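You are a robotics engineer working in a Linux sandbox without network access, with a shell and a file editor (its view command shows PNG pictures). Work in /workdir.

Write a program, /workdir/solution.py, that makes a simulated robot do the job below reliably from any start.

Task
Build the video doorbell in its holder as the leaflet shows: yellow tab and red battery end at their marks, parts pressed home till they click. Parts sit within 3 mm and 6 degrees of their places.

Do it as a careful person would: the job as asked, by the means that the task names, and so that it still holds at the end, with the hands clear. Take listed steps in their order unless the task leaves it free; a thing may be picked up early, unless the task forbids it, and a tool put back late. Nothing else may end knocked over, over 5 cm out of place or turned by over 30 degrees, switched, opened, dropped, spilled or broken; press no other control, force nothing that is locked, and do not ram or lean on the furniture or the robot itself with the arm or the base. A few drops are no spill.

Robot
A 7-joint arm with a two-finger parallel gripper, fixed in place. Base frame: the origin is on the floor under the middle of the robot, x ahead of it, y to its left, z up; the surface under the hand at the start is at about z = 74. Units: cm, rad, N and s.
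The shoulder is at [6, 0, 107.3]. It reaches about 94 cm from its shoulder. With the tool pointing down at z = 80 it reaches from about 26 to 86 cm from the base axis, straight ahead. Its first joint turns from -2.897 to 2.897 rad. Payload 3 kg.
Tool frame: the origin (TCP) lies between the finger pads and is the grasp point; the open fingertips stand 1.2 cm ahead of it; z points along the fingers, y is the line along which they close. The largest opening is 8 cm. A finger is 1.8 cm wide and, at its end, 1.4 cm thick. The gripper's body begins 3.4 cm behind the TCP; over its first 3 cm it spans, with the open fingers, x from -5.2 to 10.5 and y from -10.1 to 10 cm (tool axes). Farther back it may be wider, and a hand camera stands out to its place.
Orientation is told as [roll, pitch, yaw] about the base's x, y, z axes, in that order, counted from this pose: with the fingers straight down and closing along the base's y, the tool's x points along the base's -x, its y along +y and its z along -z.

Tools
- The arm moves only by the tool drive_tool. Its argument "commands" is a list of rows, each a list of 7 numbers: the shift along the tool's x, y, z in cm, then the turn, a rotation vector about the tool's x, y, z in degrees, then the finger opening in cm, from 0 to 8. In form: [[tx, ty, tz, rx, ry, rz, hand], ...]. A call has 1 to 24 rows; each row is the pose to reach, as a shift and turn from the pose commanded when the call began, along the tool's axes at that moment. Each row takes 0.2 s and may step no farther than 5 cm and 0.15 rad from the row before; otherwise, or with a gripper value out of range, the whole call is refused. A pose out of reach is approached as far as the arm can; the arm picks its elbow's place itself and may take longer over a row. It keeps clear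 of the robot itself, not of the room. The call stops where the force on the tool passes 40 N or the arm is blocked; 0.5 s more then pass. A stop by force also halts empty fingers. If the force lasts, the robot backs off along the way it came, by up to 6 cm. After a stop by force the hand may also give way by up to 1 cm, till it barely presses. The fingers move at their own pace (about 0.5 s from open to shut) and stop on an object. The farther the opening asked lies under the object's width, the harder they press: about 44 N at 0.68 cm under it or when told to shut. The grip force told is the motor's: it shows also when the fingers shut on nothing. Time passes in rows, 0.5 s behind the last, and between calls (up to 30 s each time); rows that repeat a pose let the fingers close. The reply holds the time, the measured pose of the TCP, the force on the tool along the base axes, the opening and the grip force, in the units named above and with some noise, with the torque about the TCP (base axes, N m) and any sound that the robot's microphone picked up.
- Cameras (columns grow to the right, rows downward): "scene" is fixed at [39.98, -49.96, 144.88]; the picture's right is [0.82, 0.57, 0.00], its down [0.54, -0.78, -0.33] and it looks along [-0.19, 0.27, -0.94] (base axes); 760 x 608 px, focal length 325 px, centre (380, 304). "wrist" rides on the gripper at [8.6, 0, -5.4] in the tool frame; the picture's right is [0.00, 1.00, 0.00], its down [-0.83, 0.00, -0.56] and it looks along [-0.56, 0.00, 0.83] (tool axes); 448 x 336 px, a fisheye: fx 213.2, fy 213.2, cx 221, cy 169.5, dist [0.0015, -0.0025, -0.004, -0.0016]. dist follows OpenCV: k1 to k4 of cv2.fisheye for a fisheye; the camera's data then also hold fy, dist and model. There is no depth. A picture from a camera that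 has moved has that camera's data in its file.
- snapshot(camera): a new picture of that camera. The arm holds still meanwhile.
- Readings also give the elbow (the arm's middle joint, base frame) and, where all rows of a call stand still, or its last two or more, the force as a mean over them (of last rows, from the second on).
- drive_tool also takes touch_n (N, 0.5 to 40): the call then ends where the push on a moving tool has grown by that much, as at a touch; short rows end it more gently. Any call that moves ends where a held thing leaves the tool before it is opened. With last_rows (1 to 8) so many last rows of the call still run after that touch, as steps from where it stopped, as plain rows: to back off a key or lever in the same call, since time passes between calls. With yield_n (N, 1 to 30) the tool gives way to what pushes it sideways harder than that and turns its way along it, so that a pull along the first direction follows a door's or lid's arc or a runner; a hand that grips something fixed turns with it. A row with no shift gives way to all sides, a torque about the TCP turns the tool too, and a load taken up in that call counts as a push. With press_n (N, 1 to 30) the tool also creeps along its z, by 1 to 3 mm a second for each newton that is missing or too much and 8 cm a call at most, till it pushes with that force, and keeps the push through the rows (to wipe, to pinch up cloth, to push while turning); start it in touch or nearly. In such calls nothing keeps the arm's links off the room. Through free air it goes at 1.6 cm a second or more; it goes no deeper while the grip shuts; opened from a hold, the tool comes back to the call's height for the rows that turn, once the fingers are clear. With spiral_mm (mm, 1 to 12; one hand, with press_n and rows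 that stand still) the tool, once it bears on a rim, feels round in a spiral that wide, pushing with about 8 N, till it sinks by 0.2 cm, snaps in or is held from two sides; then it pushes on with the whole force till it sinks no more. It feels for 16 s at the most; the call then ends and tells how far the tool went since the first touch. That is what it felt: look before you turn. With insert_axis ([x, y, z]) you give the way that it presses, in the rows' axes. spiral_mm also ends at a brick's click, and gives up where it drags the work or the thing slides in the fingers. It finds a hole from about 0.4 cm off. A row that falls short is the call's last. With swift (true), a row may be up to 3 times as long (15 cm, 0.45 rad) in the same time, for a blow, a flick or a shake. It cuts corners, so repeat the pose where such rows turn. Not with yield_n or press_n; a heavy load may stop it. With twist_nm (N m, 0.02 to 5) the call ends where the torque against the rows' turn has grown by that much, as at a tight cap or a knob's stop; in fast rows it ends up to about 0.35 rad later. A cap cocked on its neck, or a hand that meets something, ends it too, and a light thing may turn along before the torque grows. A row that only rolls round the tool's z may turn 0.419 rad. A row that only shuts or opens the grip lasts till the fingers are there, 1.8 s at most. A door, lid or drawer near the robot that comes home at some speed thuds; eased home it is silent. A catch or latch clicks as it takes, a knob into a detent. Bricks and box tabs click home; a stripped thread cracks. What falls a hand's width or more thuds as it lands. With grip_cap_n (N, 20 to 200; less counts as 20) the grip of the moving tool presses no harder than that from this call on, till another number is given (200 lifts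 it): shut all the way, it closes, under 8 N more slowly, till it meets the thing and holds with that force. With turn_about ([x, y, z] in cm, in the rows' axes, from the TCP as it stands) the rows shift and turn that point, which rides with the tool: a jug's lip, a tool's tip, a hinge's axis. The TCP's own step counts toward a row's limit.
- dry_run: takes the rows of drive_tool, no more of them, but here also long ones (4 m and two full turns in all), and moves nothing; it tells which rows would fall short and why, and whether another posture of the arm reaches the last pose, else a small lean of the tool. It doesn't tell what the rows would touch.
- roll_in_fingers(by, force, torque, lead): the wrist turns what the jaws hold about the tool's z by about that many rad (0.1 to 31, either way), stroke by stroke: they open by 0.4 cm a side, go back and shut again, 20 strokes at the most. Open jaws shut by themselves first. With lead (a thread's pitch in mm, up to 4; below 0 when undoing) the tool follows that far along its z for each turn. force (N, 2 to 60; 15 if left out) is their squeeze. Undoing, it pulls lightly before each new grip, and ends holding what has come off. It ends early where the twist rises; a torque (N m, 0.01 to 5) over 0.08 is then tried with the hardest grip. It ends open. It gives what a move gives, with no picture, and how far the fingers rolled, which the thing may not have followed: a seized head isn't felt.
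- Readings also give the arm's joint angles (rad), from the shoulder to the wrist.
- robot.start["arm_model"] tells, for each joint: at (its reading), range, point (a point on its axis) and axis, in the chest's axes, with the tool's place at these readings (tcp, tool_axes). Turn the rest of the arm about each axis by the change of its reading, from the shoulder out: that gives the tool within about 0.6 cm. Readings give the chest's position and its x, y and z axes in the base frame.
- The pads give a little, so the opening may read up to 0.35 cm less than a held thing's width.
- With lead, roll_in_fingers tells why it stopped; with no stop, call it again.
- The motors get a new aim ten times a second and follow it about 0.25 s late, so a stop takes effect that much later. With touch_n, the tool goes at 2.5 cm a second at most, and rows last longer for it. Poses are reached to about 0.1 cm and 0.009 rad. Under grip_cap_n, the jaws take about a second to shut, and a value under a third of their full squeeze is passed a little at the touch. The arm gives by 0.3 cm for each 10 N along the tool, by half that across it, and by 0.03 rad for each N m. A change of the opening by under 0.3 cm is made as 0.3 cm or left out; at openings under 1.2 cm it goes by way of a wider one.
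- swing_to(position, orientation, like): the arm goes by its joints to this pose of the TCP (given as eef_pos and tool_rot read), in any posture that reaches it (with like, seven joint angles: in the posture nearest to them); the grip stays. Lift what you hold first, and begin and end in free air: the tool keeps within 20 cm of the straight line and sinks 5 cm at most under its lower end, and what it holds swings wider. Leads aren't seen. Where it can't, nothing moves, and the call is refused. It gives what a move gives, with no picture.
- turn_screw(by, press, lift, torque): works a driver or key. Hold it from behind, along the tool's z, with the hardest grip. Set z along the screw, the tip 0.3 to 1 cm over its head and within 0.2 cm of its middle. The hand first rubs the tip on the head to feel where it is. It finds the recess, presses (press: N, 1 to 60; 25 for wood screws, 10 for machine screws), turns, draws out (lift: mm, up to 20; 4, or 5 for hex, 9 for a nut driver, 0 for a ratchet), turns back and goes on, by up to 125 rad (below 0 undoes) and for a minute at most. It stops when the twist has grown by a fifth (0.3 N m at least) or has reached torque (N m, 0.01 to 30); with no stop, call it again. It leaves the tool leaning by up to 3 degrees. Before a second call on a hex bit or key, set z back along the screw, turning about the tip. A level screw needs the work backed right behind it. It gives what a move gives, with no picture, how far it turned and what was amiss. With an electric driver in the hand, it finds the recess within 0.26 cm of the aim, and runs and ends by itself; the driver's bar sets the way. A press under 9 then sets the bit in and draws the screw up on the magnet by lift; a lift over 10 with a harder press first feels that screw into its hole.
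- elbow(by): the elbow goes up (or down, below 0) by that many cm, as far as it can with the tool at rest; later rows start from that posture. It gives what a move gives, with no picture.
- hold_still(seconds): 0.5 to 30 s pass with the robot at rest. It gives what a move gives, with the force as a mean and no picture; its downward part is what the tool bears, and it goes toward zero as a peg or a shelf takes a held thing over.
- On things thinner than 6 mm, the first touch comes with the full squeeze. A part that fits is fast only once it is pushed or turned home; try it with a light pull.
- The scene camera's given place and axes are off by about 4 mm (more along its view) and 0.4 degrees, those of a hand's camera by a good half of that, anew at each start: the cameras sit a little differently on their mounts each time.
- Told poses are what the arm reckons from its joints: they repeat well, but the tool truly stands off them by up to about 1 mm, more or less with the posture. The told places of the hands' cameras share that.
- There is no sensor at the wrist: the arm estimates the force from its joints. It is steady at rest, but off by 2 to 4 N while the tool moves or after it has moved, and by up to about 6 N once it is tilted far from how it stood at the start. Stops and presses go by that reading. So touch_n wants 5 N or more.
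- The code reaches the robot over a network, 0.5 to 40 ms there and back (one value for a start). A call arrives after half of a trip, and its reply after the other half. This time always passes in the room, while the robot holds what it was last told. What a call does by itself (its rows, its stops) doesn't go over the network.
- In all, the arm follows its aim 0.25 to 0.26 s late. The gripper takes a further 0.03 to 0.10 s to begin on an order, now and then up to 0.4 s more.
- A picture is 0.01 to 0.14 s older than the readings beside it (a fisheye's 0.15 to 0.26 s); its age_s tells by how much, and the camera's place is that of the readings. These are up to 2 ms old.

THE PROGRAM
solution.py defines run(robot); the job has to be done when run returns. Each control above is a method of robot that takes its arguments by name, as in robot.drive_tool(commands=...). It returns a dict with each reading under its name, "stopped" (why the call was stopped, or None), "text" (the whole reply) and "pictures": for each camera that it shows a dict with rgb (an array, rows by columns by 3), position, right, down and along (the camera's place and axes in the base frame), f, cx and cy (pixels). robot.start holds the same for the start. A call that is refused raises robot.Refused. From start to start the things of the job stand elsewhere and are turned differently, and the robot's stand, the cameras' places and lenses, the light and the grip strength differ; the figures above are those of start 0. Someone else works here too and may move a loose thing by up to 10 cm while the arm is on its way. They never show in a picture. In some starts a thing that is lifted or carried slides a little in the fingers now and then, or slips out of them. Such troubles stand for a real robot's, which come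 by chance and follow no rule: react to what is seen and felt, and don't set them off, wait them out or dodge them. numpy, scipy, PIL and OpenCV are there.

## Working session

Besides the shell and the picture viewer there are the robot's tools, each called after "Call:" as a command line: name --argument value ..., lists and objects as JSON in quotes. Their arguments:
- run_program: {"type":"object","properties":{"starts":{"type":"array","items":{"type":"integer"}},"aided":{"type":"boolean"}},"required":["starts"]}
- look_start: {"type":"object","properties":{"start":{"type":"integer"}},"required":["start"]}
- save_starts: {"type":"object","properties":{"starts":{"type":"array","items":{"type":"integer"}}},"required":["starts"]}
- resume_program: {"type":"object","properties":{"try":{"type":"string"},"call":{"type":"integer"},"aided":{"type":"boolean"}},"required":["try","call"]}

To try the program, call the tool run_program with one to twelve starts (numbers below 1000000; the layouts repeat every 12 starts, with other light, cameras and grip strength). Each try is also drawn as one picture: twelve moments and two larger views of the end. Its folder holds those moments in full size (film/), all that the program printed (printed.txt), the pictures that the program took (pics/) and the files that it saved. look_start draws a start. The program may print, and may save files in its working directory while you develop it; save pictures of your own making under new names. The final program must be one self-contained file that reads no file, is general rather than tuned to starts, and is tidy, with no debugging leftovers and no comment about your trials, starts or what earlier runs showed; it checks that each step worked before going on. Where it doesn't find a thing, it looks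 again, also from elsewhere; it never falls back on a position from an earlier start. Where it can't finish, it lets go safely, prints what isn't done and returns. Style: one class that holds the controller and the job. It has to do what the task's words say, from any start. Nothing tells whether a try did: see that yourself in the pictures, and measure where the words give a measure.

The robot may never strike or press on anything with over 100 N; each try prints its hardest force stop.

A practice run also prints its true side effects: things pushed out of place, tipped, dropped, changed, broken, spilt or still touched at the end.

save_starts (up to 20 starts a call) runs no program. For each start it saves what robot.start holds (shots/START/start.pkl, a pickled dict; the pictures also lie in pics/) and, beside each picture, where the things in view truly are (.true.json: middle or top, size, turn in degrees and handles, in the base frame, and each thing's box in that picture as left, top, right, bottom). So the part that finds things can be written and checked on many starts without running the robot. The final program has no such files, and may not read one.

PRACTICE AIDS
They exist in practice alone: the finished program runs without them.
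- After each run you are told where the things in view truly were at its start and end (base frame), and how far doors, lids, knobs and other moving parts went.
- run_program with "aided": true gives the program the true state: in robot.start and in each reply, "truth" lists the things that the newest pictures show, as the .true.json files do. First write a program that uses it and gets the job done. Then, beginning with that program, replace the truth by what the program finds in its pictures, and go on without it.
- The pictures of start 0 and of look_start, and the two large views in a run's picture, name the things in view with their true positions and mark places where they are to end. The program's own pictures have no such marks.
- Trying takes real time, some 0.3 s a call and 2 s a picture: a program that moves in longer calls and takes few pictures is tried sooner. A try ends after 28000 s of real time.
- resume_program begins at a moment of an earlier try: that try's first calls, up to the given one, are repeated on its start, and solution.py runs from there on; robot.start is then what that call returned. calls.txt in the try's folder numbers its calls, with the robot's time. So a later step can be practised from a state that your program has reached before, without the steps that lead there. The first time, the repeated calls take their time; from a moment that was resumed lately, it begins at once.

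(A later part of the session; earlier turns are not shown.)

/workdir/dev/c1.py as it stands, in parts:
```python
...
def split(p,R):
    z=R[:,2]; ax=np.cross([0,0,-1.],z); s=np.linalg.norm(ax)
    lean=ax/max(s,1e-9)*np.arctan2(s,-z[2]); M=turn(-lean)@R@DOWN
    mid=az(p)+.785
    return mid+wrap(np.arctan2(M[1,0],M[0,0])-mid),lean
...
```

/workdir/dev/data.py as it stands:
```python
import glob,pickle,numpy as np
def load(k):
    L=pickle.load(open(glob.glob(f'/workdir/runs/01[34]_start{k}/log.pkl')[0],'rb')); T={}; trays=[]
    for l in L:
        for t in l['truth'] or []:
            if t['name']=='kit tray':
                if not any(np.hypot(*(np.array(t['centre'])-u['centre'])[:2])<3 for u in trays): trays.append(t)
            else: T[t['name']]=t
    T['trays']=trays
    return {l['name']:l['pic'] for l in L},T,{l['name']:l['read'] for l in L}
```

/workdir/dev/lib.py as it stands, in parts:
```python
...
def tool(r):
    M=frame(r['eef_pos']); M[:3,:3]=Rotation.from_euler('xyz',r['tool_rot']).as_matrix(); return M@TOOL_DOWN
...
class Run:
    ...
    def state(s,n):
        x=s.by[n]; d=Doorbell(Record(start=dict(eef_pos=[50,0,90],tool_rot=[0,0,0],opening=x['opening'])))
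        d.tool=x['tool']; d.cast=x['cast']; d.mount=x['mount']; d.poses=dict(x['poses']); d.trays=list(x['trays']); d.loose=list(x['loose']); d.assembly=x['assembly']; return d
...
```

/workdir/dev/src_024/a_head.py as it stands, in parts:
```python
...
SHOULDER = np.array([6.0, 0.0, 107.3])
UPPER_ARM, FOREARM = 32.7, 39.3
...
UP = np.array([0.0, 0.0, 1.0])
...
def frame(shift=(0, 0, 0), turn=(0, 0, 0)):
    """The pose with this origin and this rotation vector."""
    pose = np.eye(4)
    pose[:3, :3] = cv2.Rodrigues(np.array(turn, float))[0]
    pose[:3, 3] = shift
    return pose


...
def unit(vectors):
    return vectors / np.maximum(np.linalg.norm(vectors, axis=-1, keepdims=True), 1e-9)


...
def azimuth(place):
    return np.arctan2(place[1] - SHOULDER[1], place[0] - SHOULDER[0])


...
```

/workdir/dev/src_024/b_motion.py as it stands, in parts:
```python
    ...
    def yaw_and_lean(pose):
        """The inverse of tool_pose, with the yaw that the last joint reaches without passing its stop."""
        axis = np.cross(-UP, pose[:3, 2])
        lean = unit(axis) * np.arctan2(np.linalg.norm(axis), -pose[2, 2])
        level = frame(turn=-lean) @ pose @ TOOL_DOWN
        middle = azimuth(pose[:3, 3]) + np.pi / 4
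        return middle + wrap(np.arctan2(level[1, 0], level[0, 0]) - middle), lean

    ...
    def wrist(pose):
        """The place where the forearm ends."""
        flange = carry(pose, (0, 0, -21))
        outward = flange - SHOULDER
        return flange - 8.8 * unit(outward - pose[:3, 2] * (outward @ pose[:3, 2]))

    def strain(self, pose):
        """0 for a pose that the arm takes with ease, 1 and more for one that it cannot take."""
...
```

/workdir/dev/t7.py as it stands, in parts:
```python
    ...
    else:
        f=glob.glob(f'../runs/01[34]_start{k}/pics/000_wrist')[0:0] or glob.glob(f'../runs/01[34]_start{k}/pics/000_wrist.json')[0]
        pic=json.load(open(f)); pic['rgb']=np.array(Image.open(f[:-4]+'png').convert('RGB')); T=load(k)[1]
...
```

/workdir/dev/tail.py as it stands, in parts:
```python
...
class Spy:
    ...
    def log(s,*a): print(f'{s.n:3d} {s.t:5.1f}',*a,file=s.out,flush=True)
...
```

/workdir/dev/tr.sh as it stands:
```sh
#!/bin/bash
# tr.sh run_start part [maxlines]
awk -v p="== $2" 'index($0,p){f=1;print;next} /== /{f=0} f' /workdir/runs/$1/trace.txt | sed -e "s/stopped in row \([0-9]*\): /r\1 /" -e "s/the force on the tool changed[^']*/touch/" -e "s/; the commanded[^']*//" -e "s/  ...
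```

Call:
run_program --starts '[97,101,103,104,105,107]' --aided true

```text
start 97: the program ran to its end; ended at 1305 s after 516 calls; force stops 0; side effects: none; picture: runs/025_start97/film.png
truly, at the start (base frame, cm): doorbell board middle [61.0, 21.8, 75.5], turned 67.0 degrees; speaker middle [59.7, 31.2, 75.6], turned -26.0 degrees; light ring middle [75.7, -21.5, 75.2], turned -11.0 degrees; lens seal middle [57.7, -30.6, 75.6], turned 38.0 degrees; doorbell module middle [48.3, -0.7, 75.0], turned 48.0 degrees; battery middle [42.2, 27.6, 74.8], turned -134.0 degrees; bell button middle [39.5, -6.3, 74.9], turned 95.0 degrees; doorbell cover middle [64.4, -25.3, 76.0], turned -93.0 degrees; lens bezel middle [63.0, 14.9, 75.3], turned -104.0 degrees; doorbell shell middle [60.8, -2.0, 75.4], turned -90.0 degrees; kit tray middle [62.0, 22.3, 74.8], turned -89.0 degrees
truly, at the end (base frame, cm): doorbell board middle [60.8, -2.1, 76.2], turned -90.0 degrees; speaker middle [64.4, -12.3, 74.5], turned 2.0 degrees; light ring middle [75.7, -21.5, 75.2], turned -11.0 degrees; lens seal middle [57.7, -30.6, 75.6], turned 38.0 degrees; doorbell module middle [60.9, 2.1, 76.7], turned -90.0 degrees; battery middle [60.8, -1.5, 76.6], turned -90.0 degrees; bell button middle [39.5, -6.3, 74.9], turned 95.0 degrees; doorbell cover middle [64.4, -25.3, 76.0], turned -93.0 degrees; lens bezel middle [63.0, 14.8, 75.3], turned -104.0 degrees; kit tray middle [60.8, -26.5, 74.8], turned -90.0 degrees; doorbell shell middle [60.8, -2.0, 75.4], turned -90.0 degrees; leaflet middle [85.7, 9.5, 87.3], turned -88.0 degrees
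Setback: dropped.
Setback: dropped.
Setback: the fingers did not close on the module as planned.
Setback: the fingers did not close on the module as planned.
Setback: the fingers did not close on the module as planned.
Setback: the fingers did not close on the battery as planned.
Setback: dropped.
Setback: there is no room to take the speaker.
Setback: there is no room to take the speaker.
Setback: there is no room to take the speaker.
Setback: there is no room to take the speaker.
Setback: there is no room to take the speaker.
Setback: there is no room to take the speaker.
Setback: there is no room to take the speaker.
Setback: there is no room to take the speaker.
Setback: there is no room to take the speaker.
Setback: there is no room to take the speaker.
Setback: there is no room to take the speaker.
Setback: there is no room to take the speaker.
Setback: there is no room to take the speaker.
Stopped: the speaker would not go in. Not fitted: speaker, button, light ring, seal, cover, bezel.

start 101: the program ran to its end; ended at 778 s after 429 calls; force stops 0; side effects: none; picture: runs/025_start101/film.png
truly, at the start (base frame, cm): doorbell board middle [68.5, 9.4, 76.4], turned -96.0 degrees; speaker middle [45.8, 25.9, 74.8], turned 47.0 degrees; light ring middle [36.0, -31.0, 75.2], turned 8.0 degrees; lens seal middle [42.8, -26.4, 74.8], turned 163.0 degrees; doorbell module middle [48.3, -10.1, 75.0], turned 129.0 degrees; battery middle [59.7, 30.6, 75.6], turned 6.0 degrees; bell button middle [46.7, -4.2, 74.9], turned -20.0 degrees; doorbell cover middle [65.4, -31.8, 76.0], turned -95.0 degrees; lens bezel middle [60.0, 21.6, 75.3], turned 5.0 degrees; kit tray middle [62.0, 21.0, 74.8], turned -94.0 degrees
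truly, at the end (base frame, cm): light ring middle [60.8, -11.3, 76.9], turned 123.0 degrees; bell button middle [60.8, -11.3, 77.3], turned 48.0 degrees; doorbell cover middle [60.8, -7.0, 76.9], turned -90.0 degrees; lens bezel middle [60.8, -2.8, 78.4], turned 57.0 degrees; doorbell shell middle [60.8, -7.0, 75.4], turned -90.0 degrees; leaflet middle [85.6, -1.1, 87.3], turned -86.0 degrees; kit tray middle [62.0, 20.9, 74.8], turned -94.0 degrees; kit tray middle [61.8, -32.9, 74.8], turned -92.0 degrees
Setback: dropped.
Setback: dropped.
Setback: dropped.
The doorbell is built.

start 103: the program ran to its end; ended at 2127 s after 773 calls; force stops 0; side effects: none; picture: runs/025_start103/film.png
truly, at the start (base frame, cm): doorbell board middle [21.8, 48.4, 76.4], turned 81.0 degrees; speaker middle [49.7, 57.4, 74.8], turned 119.0 degrees; light ring middle [76.5, 20.6, 76.0], turned 90.0 degrees; lens seal middle [36.5, 34.5, 74.8], turned -52.0 degrees; doorbell module middle [53.6, 51.1, 75.0], turned 57.0 degrees; battery middle [11.3, 65.4, 74.8], turned 116.0 degrees; bell button middle [40.8, 39.7, 74.9], turned -153.0 degrees; doorbell cover middle [61.3, 18.6, 76.0], turned 156.0 degrees; lens bezel middle [41.3, 66.3, 74.5], turned 179.0 degrees; doorbell shell middle [47.9, 45.1, 75.4], turned -45.0 degrees; kit tray middle [27.6, 56.8, 74.8], turned -49.0 degrees
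truly, at the end (base frame, cm): doorbell board middle [48.0, 45.1, 76.2], turned -45.0 degrees; light ring middle [76.5, 20.6, 76.0], turned 90.0 degrees; lens seal middle [36.5, 34.5, 74.8], turned -52.0 degrees; doorbell module middle [48.0, 45.5, 76.9], turned -71.0 degrees; battery middle [11.3, 65.4, 74.8], turned 116.0 degrees; bell button middle [40.8, 39.7, 74.9], turned -153.0 degrees; doorbell cover middle [61.3, 18.6, 76.0], turned 156.0 degrees; lens bezel middle [41.3, 66.3, 74.5], turned 179.0 degrees
Setback: dropped.
Setback: dropped.
Setback: the arm was stopped on its way.
Setback: the arm was stopped on its way.
Setback: the arm was stopped on its way.
Setback: the arm was stopped on its way.
Setback: the arm was stopped on its way.
Setback: the arm was stopped on its way.
Setback: the arm was stopped on its way.
Setback: the arm was stopped on its way.
Setback: the arm was stopped on its way.
Setback: the arm was stopped on its way.
Setback: the arm was stopped on its way.
Setback: the arm was stopped on its way.
Setback: the arm was stopped on its way.
Stopped: the module would not go in. Not fitted: module, battery, speaker, button, light ring, seal, cover, bezel.

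start 104: the program ran to its end; ended at 1113 s after 660 calls; force stops 0; side effects: none; picture: runs/025_start104/film.png
truly, at the start (base frame, cm): doorbell board middle [59.4, 23.9, 76.0], turned -9.0 degrees; speaker middle [49.5, 12.6, 74.8], turned 143.0 degrees; light ring middle [47.4, -3.9, 75.2], turned 117.0 degrees; lens seal middle [58.3, -45.3, 74.8], turned -140.0 degrees; doorbell module middle [68.9, 2.4, 75.0], turned 146.0 degrees; battery middle [66.9, 16.5, 75.6], turned -102.0 degrees; bell button middle [50.0, 1.3, 74.9], turned 150.0 degrees; doorbell cover middle [58.4, -25.3, 76.0], turned 154.0 degrees; lens bezel middle [48.7, 7.2, 74.5], turned -21.0 degrees; kit tray middle [64.2, 25.8, 74.8], turned -93.0 degrees
truly, at the end (base frame, cm): light ring middle [60.8, -6.2, 76.9], turned -98.0 degrees; bell button middle [60.8, -6.2, 77.3], turned 57.0 degrees; doorbell cover middle [60.8, -2.0, 76.9], turned -90.0 degrees; lens bezel middle [60.7, 2.2, 78.4], turned 151.0 degrees; doorbell shell middle [60.8, -2.0, 75.4], turned -90.0 degrees; kit tray middle [64.2, 25.8, 74.8], turned -93.0 degrees; leaflet middle [86.3, -11.0, 87.3], turned -86.0 degrees; kit tray middle [59.9, -25.4, 74.8], turned -90.0 degrees
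Setback: dropped.
Setback: dropped.
Setback: dropped.
Setback: the light ring is not where it was.
Setback: dropped.
Setback: dropped.
Setback: the arm was stopped on its way.
Setback: dropped.
The doorbell is built.

start 105: the program ran to its end; ended at 990 s after 486 calls; force stops 0; side effects: none; picture: runs/025_start105/film.png
truly, at the start (base frame, cm): doorbell board middle [54.9, 21.2, 76.4], turned -142.0 degrees; speaker middle [66.9, 34.5, 75.6], turned 118.0 degrees; light ring middle [82.7, -19.3, 75.2], turned -83.0 degrees; lens seal middle [51.0, -6.7, 74.8], turned 133.0 degrees; doorbell module middle [49.8, 11.8, 75.0], turned -129.0 degrees; battery middle [63.3, 40.2, 75.6], turned -43.0 degrees; bell button middle [59.5, -7.3, 75.3], turned -70.0 degrees; doorbell cover middle [54.6, -25.2, 76.0], turned -38.0 degrees; lens bezel middle [72.0, 8.6, 74.5], turned -177.0 degrees; kit tray middle [63.1, 30.9, 74.8], turned -104.0 degrees
truly, at the end (base frame, cm): doorbell board middle [60.7, 3.0, 76.2], turned -90.0 degrees; speaker middle [60.4, 1.2, 76.5], turned -90.0 degrees; light ring middle [48.6, 4.0, 75.2], turned -50.0 degrees; lens seal middle [51.0, -6.7, 74.8], turned 133.0 degrees; doorbell module middle [60.8, 7.2, 76.7], turned -89.0 degrees; battery middle [60.7, 3.6, 76.6], turned -90.0 degrees; bell button middle [60.7, -1.2, 77.3], turned -124.0 degrees; doorbell cover middle [54.6, -25.2, 76.0], turned -38.0 degrees; lens bezel middle [72.0, 8.6, 74.5], turned -177.0 degrees; doorbell shell middle [60.8, 3.0, 75.4], turned -90.0 degrees; kit tray middle [63.0, 30.8, 74.8], turned -104.0 degrees; kit tray middle [57.2, -24.3, 74.8], turned -71.0 degrees; leaflet middle [88.4, 13.7, 87.3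], turned -91.0 degrees
Setback: dropped.
Setback: the speaker slipped out of the fingers.
Setback: dropped.
Setback: the button did not go home.
Setback: dropped.
Setback: the light ring slipped out of the fingers.
Setback: the arm was stopped on its way.
Setback: the arm was stopped on its way.
Setback: the arm was stopped on its way.
Setback: the arm was stopped on its way.
Setback: the arm was stopped on its way.
Setback: the arm was stopped on its way.
Setback: the arm was stopped on its way.
Setback: the arm was stopped on its way.
Setback: the arm was stopped on its way.
Setback: the arm was stopped on its way.
Stopped: the light ring would not go in. Not fitted: light ring, seal, cover, bezel.

start 107: the program ran to its end; ended at 1314 s after 694 calls; force stops 0; side effects: none; picture: runs/025_start107/film.png
truly, at the start (base frame, cm): doorbell board middle [46.2, 33.7, 74.7], turned 129.0 degrees; speaker middle [63.0, 47.4, 74.8], turned 158.0 degrees; light ring middle [75.7, 27.0, 75.2], turned -69.0 degrees; lens seal middle [64.6, 41.4, 74.8], turned -33.0 degrees; doorbell module middle [55.4, 52.1, 75.0], turned -166.0 degrees; battery middle [33.7, 50.3, 75.6], turned -55.0 degrees; bell button middle [56.1, 28.1, 74.9], turned -119.0 degrees; doorbell cover middle [70.4, 20.6, 76.0], turned 157.0 degrees; lens bezel middle [14.4, 49.6, 74.5], turned 59.0 degrees; kit tray middle [66.8, 19.3, 74.8], turned -43.0 degrees
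truly, at the end (base frame, cm): light ring middle [54.5, 38.5, 76.9], turned -107.0 degrees; bell button middle [54.5, 38.5, 77.3], turned -121.0 degrees; doorbell cover middle [51.5, 41.6, 76.9], turned -45.0 degrees; lens bezel middle [48.5, 44.5, 78.4], turned -71.0 degrees; doorbell shell middle [51.5, 41.6, 75.4], turned -45.0 degrees; leaflet middle [72.7, 59.0, 87.3], turned -42.0 degrees; kit tray middle [34.2, 58.9, 74.8], turned -45.0 degrees; kit tray middle [66.8, 19.3, 74.8], turned -43.0 degrees
Setback: the fingers did not close on the board as planned.
Setback: the module slipped out of the fingers.
Setback: dropped.
Setback: a finger met something beside the light ring.
Setback: dropped.
Setback: dropped.
Setback: the bezel did not go home.
Setback: the bezel did not go home.
Setback: the bezel slipped out of the fingers.
The doorbell is built.
```

```bash
cd /workdir/dev; export OMP_NUM_THREADS=1 OPENBLAS_NUM_THREADS=1; python sm.py 025 | cut -c1-260; ./tr.sh 025_start103 module 34 | cut -c1-230 | tail -26; echo; ./tr.sh 025_start105 "light ring" 30 | cut -c1-230; echo; ./tr.sh 025_start97 speaker 12 | cut -c1-200
```

```text
025_start101 778.5s boa:nDv!X WDD mod:Dv!X WDDsp bat:Dv!X WDDsp spe:Ds but:Ds lig:D sea:D cov:Dp bez:Dp
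025_start103 2126.6s boa:Dv!X WDD mod:Dv!X W<90>?#n!X W<90>?#n!X W<90>?#n!X W<90>?#n!X W<90>?#n!X W<90>?#n!X W<90>?#n!X W<90>?#n!X W<90>#!X ?W<90>#!X ?W<90>#!X ?W<90>#!X ?W<90>#!X ?
025_start104 1112.9s boa:D mod:nDp bat:Dp spe:Dv!X <90>nDs but:Dv!X Wn<90>nD(0.85)p lig:Dv!X <90>n!moved <90>nD sea:Dv!X <180>D cov:Dv!X W#!X ?WDp bez:Dv!X WnDp
025_start105 990.4s boa:D mod:Dp bat:Dv!X <180>n<180>n<90>w<90>nDp spe:D!slip D but:Dv!X <90>Dspsp!home <90>nD(0.82)p lig:Dv!X <90>nD!slip <90>n##!X ?##!X ?##!X ?##!X ?##!X ?##!X ?##!X ?##!X ?##!X ?##!X ?
025_start107 1313.7s boa:D!close wD mod:D!slip <90>nDp bat:Dp spe:nDv!X <90>nD but:Dp lig:??D!snag nDv!X WDD sea:D(0.87) cov:Dp bez:Dv!X <180>Dpp!home <180>Dpp!home <180>n<90>w<90>nD!slip Dp
025_start97 1304.7s boa:Dv!X WDD mod:Dv!X Wn!close WD!close WD!close WDDp bat:D!close Dp spe:Dv!X <90>?!room <90>?!room <90>?!room <90>?!room <90>?!room <90>?!room <90>?!room <90>?!room <90>?!room <90>?!room <90>?!room <90>?!room <90>?!room 
150 298.6 elbow -0.665 
151 298.6 inspect [39.6 -3.6] None
155 338.4 elbow 1.295 
156 338.4 inspect [-7.1 34.4] None
159 347.5 elbow 0.937 
162 350.4 elbow 0.654 
163 350.4 inspect [ 46.9 -10. ] None
165 379.4 elbow 0.407 
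168 381.2 inspect [12.9 63.7] None
169 411.9 call pick {} ['row 15 (row 15: the arm is stretched; short by 1.0 cm and 0.035 rad)'] F [ 1. -2. -1.] z 8.84 o 3.25 
170 414.3 pick direct False cost 7.7 lean 42 pitch 48 strain 0.0 room 0.30 kind 1 [err 0.1 -0.1 0.0 y180 true tilt 90] o 3.25
170 414.3 !! pick the arm was stopped on its way
176 420.6 inspect [48.1 45.4] None
180 432.9 inspect_work score 0.99 z 2.95 tilt 90 [err 0.0 -0.1 0.0 y-132 true tilt 90]
204 488.6 inspect [40.6 -5. ] None
206 522.9 elbow 0.7 
209 526.3 elbow 1.094 
210 526.3 inspect [-7.1 36. ] None
214 531.1 inspect [10.9 67. ] None
215 551.6 call pick {} ['row 16 (row 16: the arm is stretched; short by 1.0 cm and 0.035 rad)'] F [-2. -2. -1.] z 8.75 o 3.41 
216 554.0 pick direct False cost 7.5 lean 43 pitch 47 strain 0.0 room 0.30 kind 1 [err 0.0 -0.1 0.0 y-132 true tilt 90] o 3.41
216 554.0 !! pick the arm was stopped on its way
222 560.6 inspect [48. 45.4] None
226 572.4 inspect_work score 0.98 z 2.88 tilt 90 [err 0.0 -0.1 -0.0 y1 true tilt 90]
234 612.6 elbow 0.358 
251 639.1 inspect [41.6 -6.3] None

374 808.5 == light ring
378 812.5 inspect [ 82.7 -19.3] score 1.72 level True z -0.03 tilt 0 [err -0.0 0.0 -0.0 y0 true tilt 0]
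385 822.4 pick direct True cost 1.3 lean 0 pitch 0 strain 0.9 room 0.52 kind 0 [err -0.0 0.0 -0.0 y0 true tilt 0] o 2.81
386 826.5 DROP [2.7 0.9 4. ]
387 828.3 !! insert dropped
397 843.5 inspect [61.6 -4.1] score 1.79 level True z 1.49 tilt 90 [err -0.1 -0.0 -0.0 y0 true tilt 90]
399 855.2 rival score 1.63 level True tilt 90
404 867.5 pick direct False cost 8.0 lean 27 pitch 63 strain 0.0 room 0.32 kind 0 [err -0.1 -0.0 -0.0 y0 true tilt 90] o 2.76
407 875.6 call put_down {'touch_n': 5} ['r13 touch'] F [-1. 1. 2.] z 2.37 o 2.76 
410 879.8 put_down tilt 9 lowest 0.04
414 885.1 inspect [47.1 5.3] score 1.68 level True z 0.01 tilt 0 [err 0.0 -0.0 0.0 y0 true tilt 0]
416 891.0 rival score 1.70 level True tilt 0
421 902.8 pick direct True cost 0.0 lean 0 pitch 0 strain 0.0 room 0.52 kind 0 [err 0.0 -0.0 0.0 y0 true tilt 0] o 2.81
422 905.0 call insert {} ['r10 the held thing left the tool'] F [-2. 1. 3.] z 7.99 o 0.00 
422 905.0 !! insert the light ring slipped out of the fingers
432 919.3 inspect [58.2 0.1] score 1.86 level True z 1.50 tilt 90 [err -0.0 0.0 0.0 y0 true tilt 90]
439 936.8 pick direct False cost 7.6 lean 30 pitch 60 strain 0.0 room 0.38 kind 0 [err -0.0 0.0 0.0 y0 true tilt 90] o 2.78
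442 946.4 call put_down {'touch_n': 5} ['r13 touch'] F [-1. 1. 3.] z 2.22 o 2.78 
445 950.6 put_down tilt 6 lowest 0.03
446 955.1 call inspect {} ['row 19 (row 19: joint 5, 6 at its end (1 is at the shoulder); short by 0.4 cm and 0.052 ra'] F [ 1. -2. 1.] z 9.60 o 7.98 
447 955.8 call inspect {} ['row 1 (row 1: joint 5, 6 at its end (1 is at the shoulder); short by 1.3 cm and 0.087 rad)'] F [ 1. -2. 1.] z 9.78 o 7.98 
447 955.8 !! inspect the arm was stopped on its way
447 955.8 pick o 7.98
449 957.9 call {} ['row 2 (row 2: joint 5, 6 at its end (1 is at the shoulder); short by 1.4 cm and 0.017 rad)'] F [ 1. -1. 0.] z 10.78 o 7.98 
450 959.0 call inspect {} ['row 3 (row 3: joint 5, 6 at its end (1 is at the shoulder); short by 0.4 cm and 0.105 rad)'] F [-2. -1. 2.] z 10.58 o 7.98 
451 959.7 call inspect {} ['row 1 (row 1: joint 5, 6 at its end (1 is at the shoulder); short by 1.4 cm and 0.07 rad)'] F [-2. 0. 2.] z 10.68 o 7.98 
451 959.7 !! inspect the arm was stopped on its way
451 959.7 pick o 7.98
453 961.6 call {} ['row 1 (row 1: joint 5, 6 at its end (1 is at the shoulder); short by 0.7 cm and 0.0 rad)'] F [-1. 1. 2.] z 11.28 o 7.98 
454 962.7 call inspect {} ['row 3 (row 3: joint 5, 6 at its end (1 is at the shoulder); short by 0.6 cm and 0.105 rad)'] F [-1. 0. 0.] z 10.86 o 7.98 

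418 1010.2 == speaker
422 1014.7 inspect [59.7 31.1] score 1.58 level True z 0.80 tilt 0 [err 0.0 0.0 0.0 y-178 true tilt 0]
424 1021.1 rival score 1.66 level True tilt 0
429 1033.2 pick direct True cost 1.4 lean 0 pitch 0 strain 0.0 room 0.17 kind 0 [err 0.0 0.0 0.0 y-178 true tilt 0] o 2.2
430 1037.1 DROP [2.9 2.3 4. ]
431 1038.8 !! insert dropped
441 1054.7 inspect [62.8 -7. ] score 1.98 level True z 0.47 tilt 90 [err 0.1 -0.1 -0.0 y-174 true tilt 90]
441 1054.7 pick o 7.99
441 1054.7 !! pick there is no room to take the speaker
447 1074.9 inspect [ 64.5 -12.4] score 2.00 level True z 0.47 tilt 90 [err 0.1 -0.1 -0.0 y-173 true tilt 90]
447 1074.9 pick o 7.99
447 1074.9 !! pick there is no room to take the speaker
```

```bash
cd /workdir/dev; export OMP_NUM_THREADS=1 OPENBLAS_NUM_THREADS=1
python - <<'E'
from lib import *
S=pickle.load(open('/workdir/shots/0/start.pkl','rb')); print(S['arm_model'])
for run,a,b in (('025_start105',432,450),('025_start105',399,412)):
  R=Run(run); d=R.state(R.shots[-1]['n']); print(run)
  for n,tag,rows,o,r in R.calls:
    if a<=n<=b:
        T=tool(r); y,l=d.yaw_and_lean(T); az=azimuth(T[:3,3])
        print(n,tag,rows,np.round(T[:3,3],1),'yaw %.2f'%(y-az),'lean',np.round(frame(turn=-az*UP)[:3,:3]@l,2)[:2],np.round(r['joint angles'],2),'strain %.1f'%d.strain(T))
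E
grep -h "at its end\|stretched" ../runs/02[2-5]*/trace.txt | sed 's/.*(row [0-9]*: //; s/;.*//' | sort | uniq -c; grep -h "at its end\|stretched" ../runs/025_start104/trace.txt | cut -c1-160; grep -c elbow ../runs/024*/trace.txt | tr '\n' ' ' | sed 's/..\/runs\///g'
```

```text
{'at': [-1.60029, -0.24278, -0.03665, 2.39826, -0.00995, 0.98611, -1.62996], 'range': [[-2.86234, 2.86234], [-1.72788, 1.72788], [-2.86234, 2.86234], [0.10472, 3.03687], [-2.86234, 2.86234], [-0.57596, 3.12414], [-3.64774, 2.07694]], 'point': [[6.0, 0.0, 0.0], [6.0, 0.0, 0.0], [6.22, 7.6, 30.67], [5.69, -0.39, 32.66], [3.43, -36.9, 18.34], [3.43, -36.9, 18.34], [2.91, -45.68, 7.64]], 'axis': [[0.0, 0.0, 1.0], [0.9996, -0.0296, 0.0], [0.0071, 0.2404, 0.9707], [0.9978, -0.0651, 0.0088], [-0.0494, -0.8324, -0.552], [0.9982, -0.0596, 0.0006], [0.0006, 0.0, -1.0]], 'slides': [False, False, False, False, False, False, False], 'tcp': [2.92, -45.68, -2.36], 'tool_axes': [[-1.0, 0.0004, -0.0006], [0.0004, 1.0, 0.0], [0.0006, 0.0, -1.0]]}
025_start105
433 pick 11 [50.5 -2.2 81.8] yaw 0.61 lean [ 0.35 -0.39] [-0.57  0.29  0.56  2.52  1.7   0.19 -2.28] strain 0.0
435 pick 4 [52.2 -1.  78.1] yaw 0.58 lean [ 0.34 -0.4 ] [-0.5   0.45  0.51  2.4   1.89  0.14 -2.5 ] strain 0.0
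436 pick 7 [53.  -0.2 76.2] yaw 0.56 lean [ 0.33 -0.4 ] [-0.44  0.52  0.46  2.33  1.98  0.14 -2.59] strain 0.0
437 pick 7 [53.  -0.2 76.2] yaw 0.56 lean [ 0.33 -0.4 ] [-0.44  0.52  0.46  2.33  1.98  0.14 -2.59] strain 0.0
439 pick 5 [53.  -0.2 81.5] yaw 0.56 lean [ 0.33 -0.4 ] [-0.57  0.37  0.62  2.45  1.7   0.12 -2.26] strain 0.0
440 put_down 23 [48.4  4.3 81.8] yaw 2.05 lean [-0.85 -0.43] [ 1.24  0.92 -0.58  2.23  2.16 -0.57 -3.52] strain 0.0
441 put_down 3 [48.3  4.4 79.4] yaw 2.04 lean [-0.84 -0.43] [ 1.24  0.98 -0.56  2.21  2.15 -0.55 -3.46] strain 0.0
442 put_down 16 [48.3  4.4 76.2] yaw 2.04 lean [-0.84 -0.43] [ 1.23  1.08 -0.53  2.16  2.16 -0.52 -3.42] strain 0.0
443 release 4 [48.3  4.4 76.2] yaw 2.04 lean [-0.84 -0.43] [ 1.23  1.08 -0.53  2.16  2.16 -0.52 -3.42] strain 0.0
444 release 4 [47.2  6.  77.7] yaw 2.00 lean [-0.86 -0.4 ] [ 1.24  1.01 -0.5   2.18  2.17 -0.57 -3.44] strain 0.0
445 release 4 [47.2  6.1 80.8] yaw 2.00 lean [-0.86 -0.4 ] [ 1.3   0.95 -0.59  2.21  2.26 -0.57 -3.57] strain 0.0
446 inspect 24 [49.4  9.2 83.6] yaw 0.31 lean [-0.18 -0.08] [ 0.42  0.51 -0.09  2.02  2.87 -0.57 -3.08] strain 0.0
447 inspect 4 [49.3  9.1 83.8] yaw 0.31 lean [-0.17 -0.08] [ 0.4   0.51 -0.07  2.02  2.88 -0.57 -3.1 ] strain 0.0
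448  3 [49.3  9.1 83.8] yaw 0.31 lean [-0.17 -0.08] [ 0.4   0.51 -0.07  2.02  2.88 -0.57 -3.1 ] strain 0.0
449  4 [49.   9.3 84.8] yaw 0.30 lean [-0.17 -0.09] [ 0.4   0.47 -0.06  2.05  2.87 -0.57 -3.09] strain 0.0
450 inspect 8 [49.1  9.3 84.6] yaw 0.22 lean [-0.13 -0.08] [ 0.31  0.47  0.01  2.04  2.88 -0.57 -3.04] strain 0.0
025_start105
400 pick 4 [ 67.  -12.2  78.2] yaw 1.08 lean [ 0.41 -0.23] [-0.64  0.7   0.42  2.02  0.55  0.33 -1.72] strain 0.0
401 pick 7 [ 67.7 -11.5  76.3] yaw 1.07 lean [ 0.4  -0.24] [-0.61  0.76  0.41  1.98  0.54  0.3  -1.72] strain 0.0
402 pick 7 [ 67.7 -11.5  76.3] yaw 1.07 lean [ 0.4  -0.24] [-0.62  0.76  0.41  1.98  0.54  0.3  -1.72] strain 0.0
404 pick 5 [ 67.7 -11.5  81.6] yaw 1.07 lean [ 0.4  -0.24] [-0.62  0.62  0.41  2.03  0.53  0.38 -1.67] strain 0.0
405 put_down 16 [47.8  5.7 82. ] yaw 0.44 lean [-0.41  0.86] [ 0.37  0.6  -0.12  1.96 -0.21  1.49 -0.22] strain 0.0
406 put_down 3 [47.6  5.6 79.6] yaw 0.44 lean [-0.41  0.86] [ 0.36  0.65 -0.11  1.96 -0.2   1.45 -0.21] strain 0.0
407 put_down 15 [47.7  5.7 76.4] yaw 0.44 lean [-0.41  0.86] [ 0.36  0.73 -0.11  1.93 -0.2   1.41 -0.2 ] strain 0.0
408 release 4 [47.7  5.6 76.4] yaw 0.44 lean [-0.41  0.86] [ 0.36  0.73 -0.11  1.93 -0.2   1.41 -0.2 ] strain 0.0
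409 release 4 [49.3  6.7 77.8] yaw 0.43 lean [-0.39  0.87] [ 0.36  0.73 -0.1   1.86 -0.2   1.47 -0.21] strain 0.0
410 release 4 [49.3  6.7 80.8] yaw 0.42 lean [-0.39  0.87] [ 0.36  0.67 -0.1   1.88 -0.2   1.51 -0.22] strain 0.0
411 inspect 13 [48.3 11.5 84.5] yaw -0.14 lean [-0.  0.] [ 0.36  0.14 -0.08  2.6   0.02  0.4   0.13] strain 0.0
     31 joint 5, 6 at its end (1 is at the shoulder)
      8 the arm is stretched
024_start74/trace.txt:2 024_start84/trace.txt:2 024_start85/trace.txt:0 024_start87/trace.txt:2 024_start88/trace.txt:2 024_start89/trace.txt:3 024_start90/trace.txt:0 024_start91/trace.txt:1 024_start92/trace.txt:2 024_start93/trace.txt:2 024_start94/trace.txt:4 024_start95/trace.txt:3 
```

```bash
cd /workdir/dev; export OMP_NUM_THREADS=1 OPENBLAS_NUM_THREADS=1
cat > u25.py <<'E'
from lib import *
X_=[]
for f in sorted(glob.glob('/workdir/runs/02[45]_start*/log.pkl')):
    R=Run(f.split('/')[-2]); d=R.state(R.shots[-1]['n'])
    for n,tag,rows,o,r in R.calls[::2]:
        T=tool(r); J=r['joint angles']
        if abs(J[2])>.15 or abs(J[4])>1: continue
        reach=d.wrist(T)-SHOULDER; st=np.linalg.norm(reach); side=unit(np.cross(UP,reach))
        fo=np.arccos(min(1,(st**2+FOREARM**2-UPPER_ARM**2)/(2*st*FOREARM)))
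        a=np.arctan2(T[:3,2]@np.cross(side,reach/st),T[:3,2]@reach/st)
        X_.append((a-fo,J[5]*np.cos(J[4]),st,T[:3,2]@side))
X_=np.array(X_); e=X_[:,0]-X_[:,1]
for lo in range(20,72,8):
    m=(X_[:,2]>lo)&(X_[:,2]<lo+8)&(abs(X_[:,3])<.1)
    if m.any(): print(lo,m.sum(),np.percentile(e[m],[5,50,95]).round(2),X_[m,1].min().round(2))
E
python u25.py
```

```text
20 34 [0.22 0.22 0.22] -0.02
28 111 [0.21 0.22 0.22] -0.11
36 163 [0.21 0.22 0.22] -0.02
44 319 [0.21 0.22 0.22] 0.32
52 273 [0.21 0.22 0.22] 0.48
60 77 [0.21 0.22 0.22] 0.61
68 14 [0.21 0.21 0.23] 1.05
```

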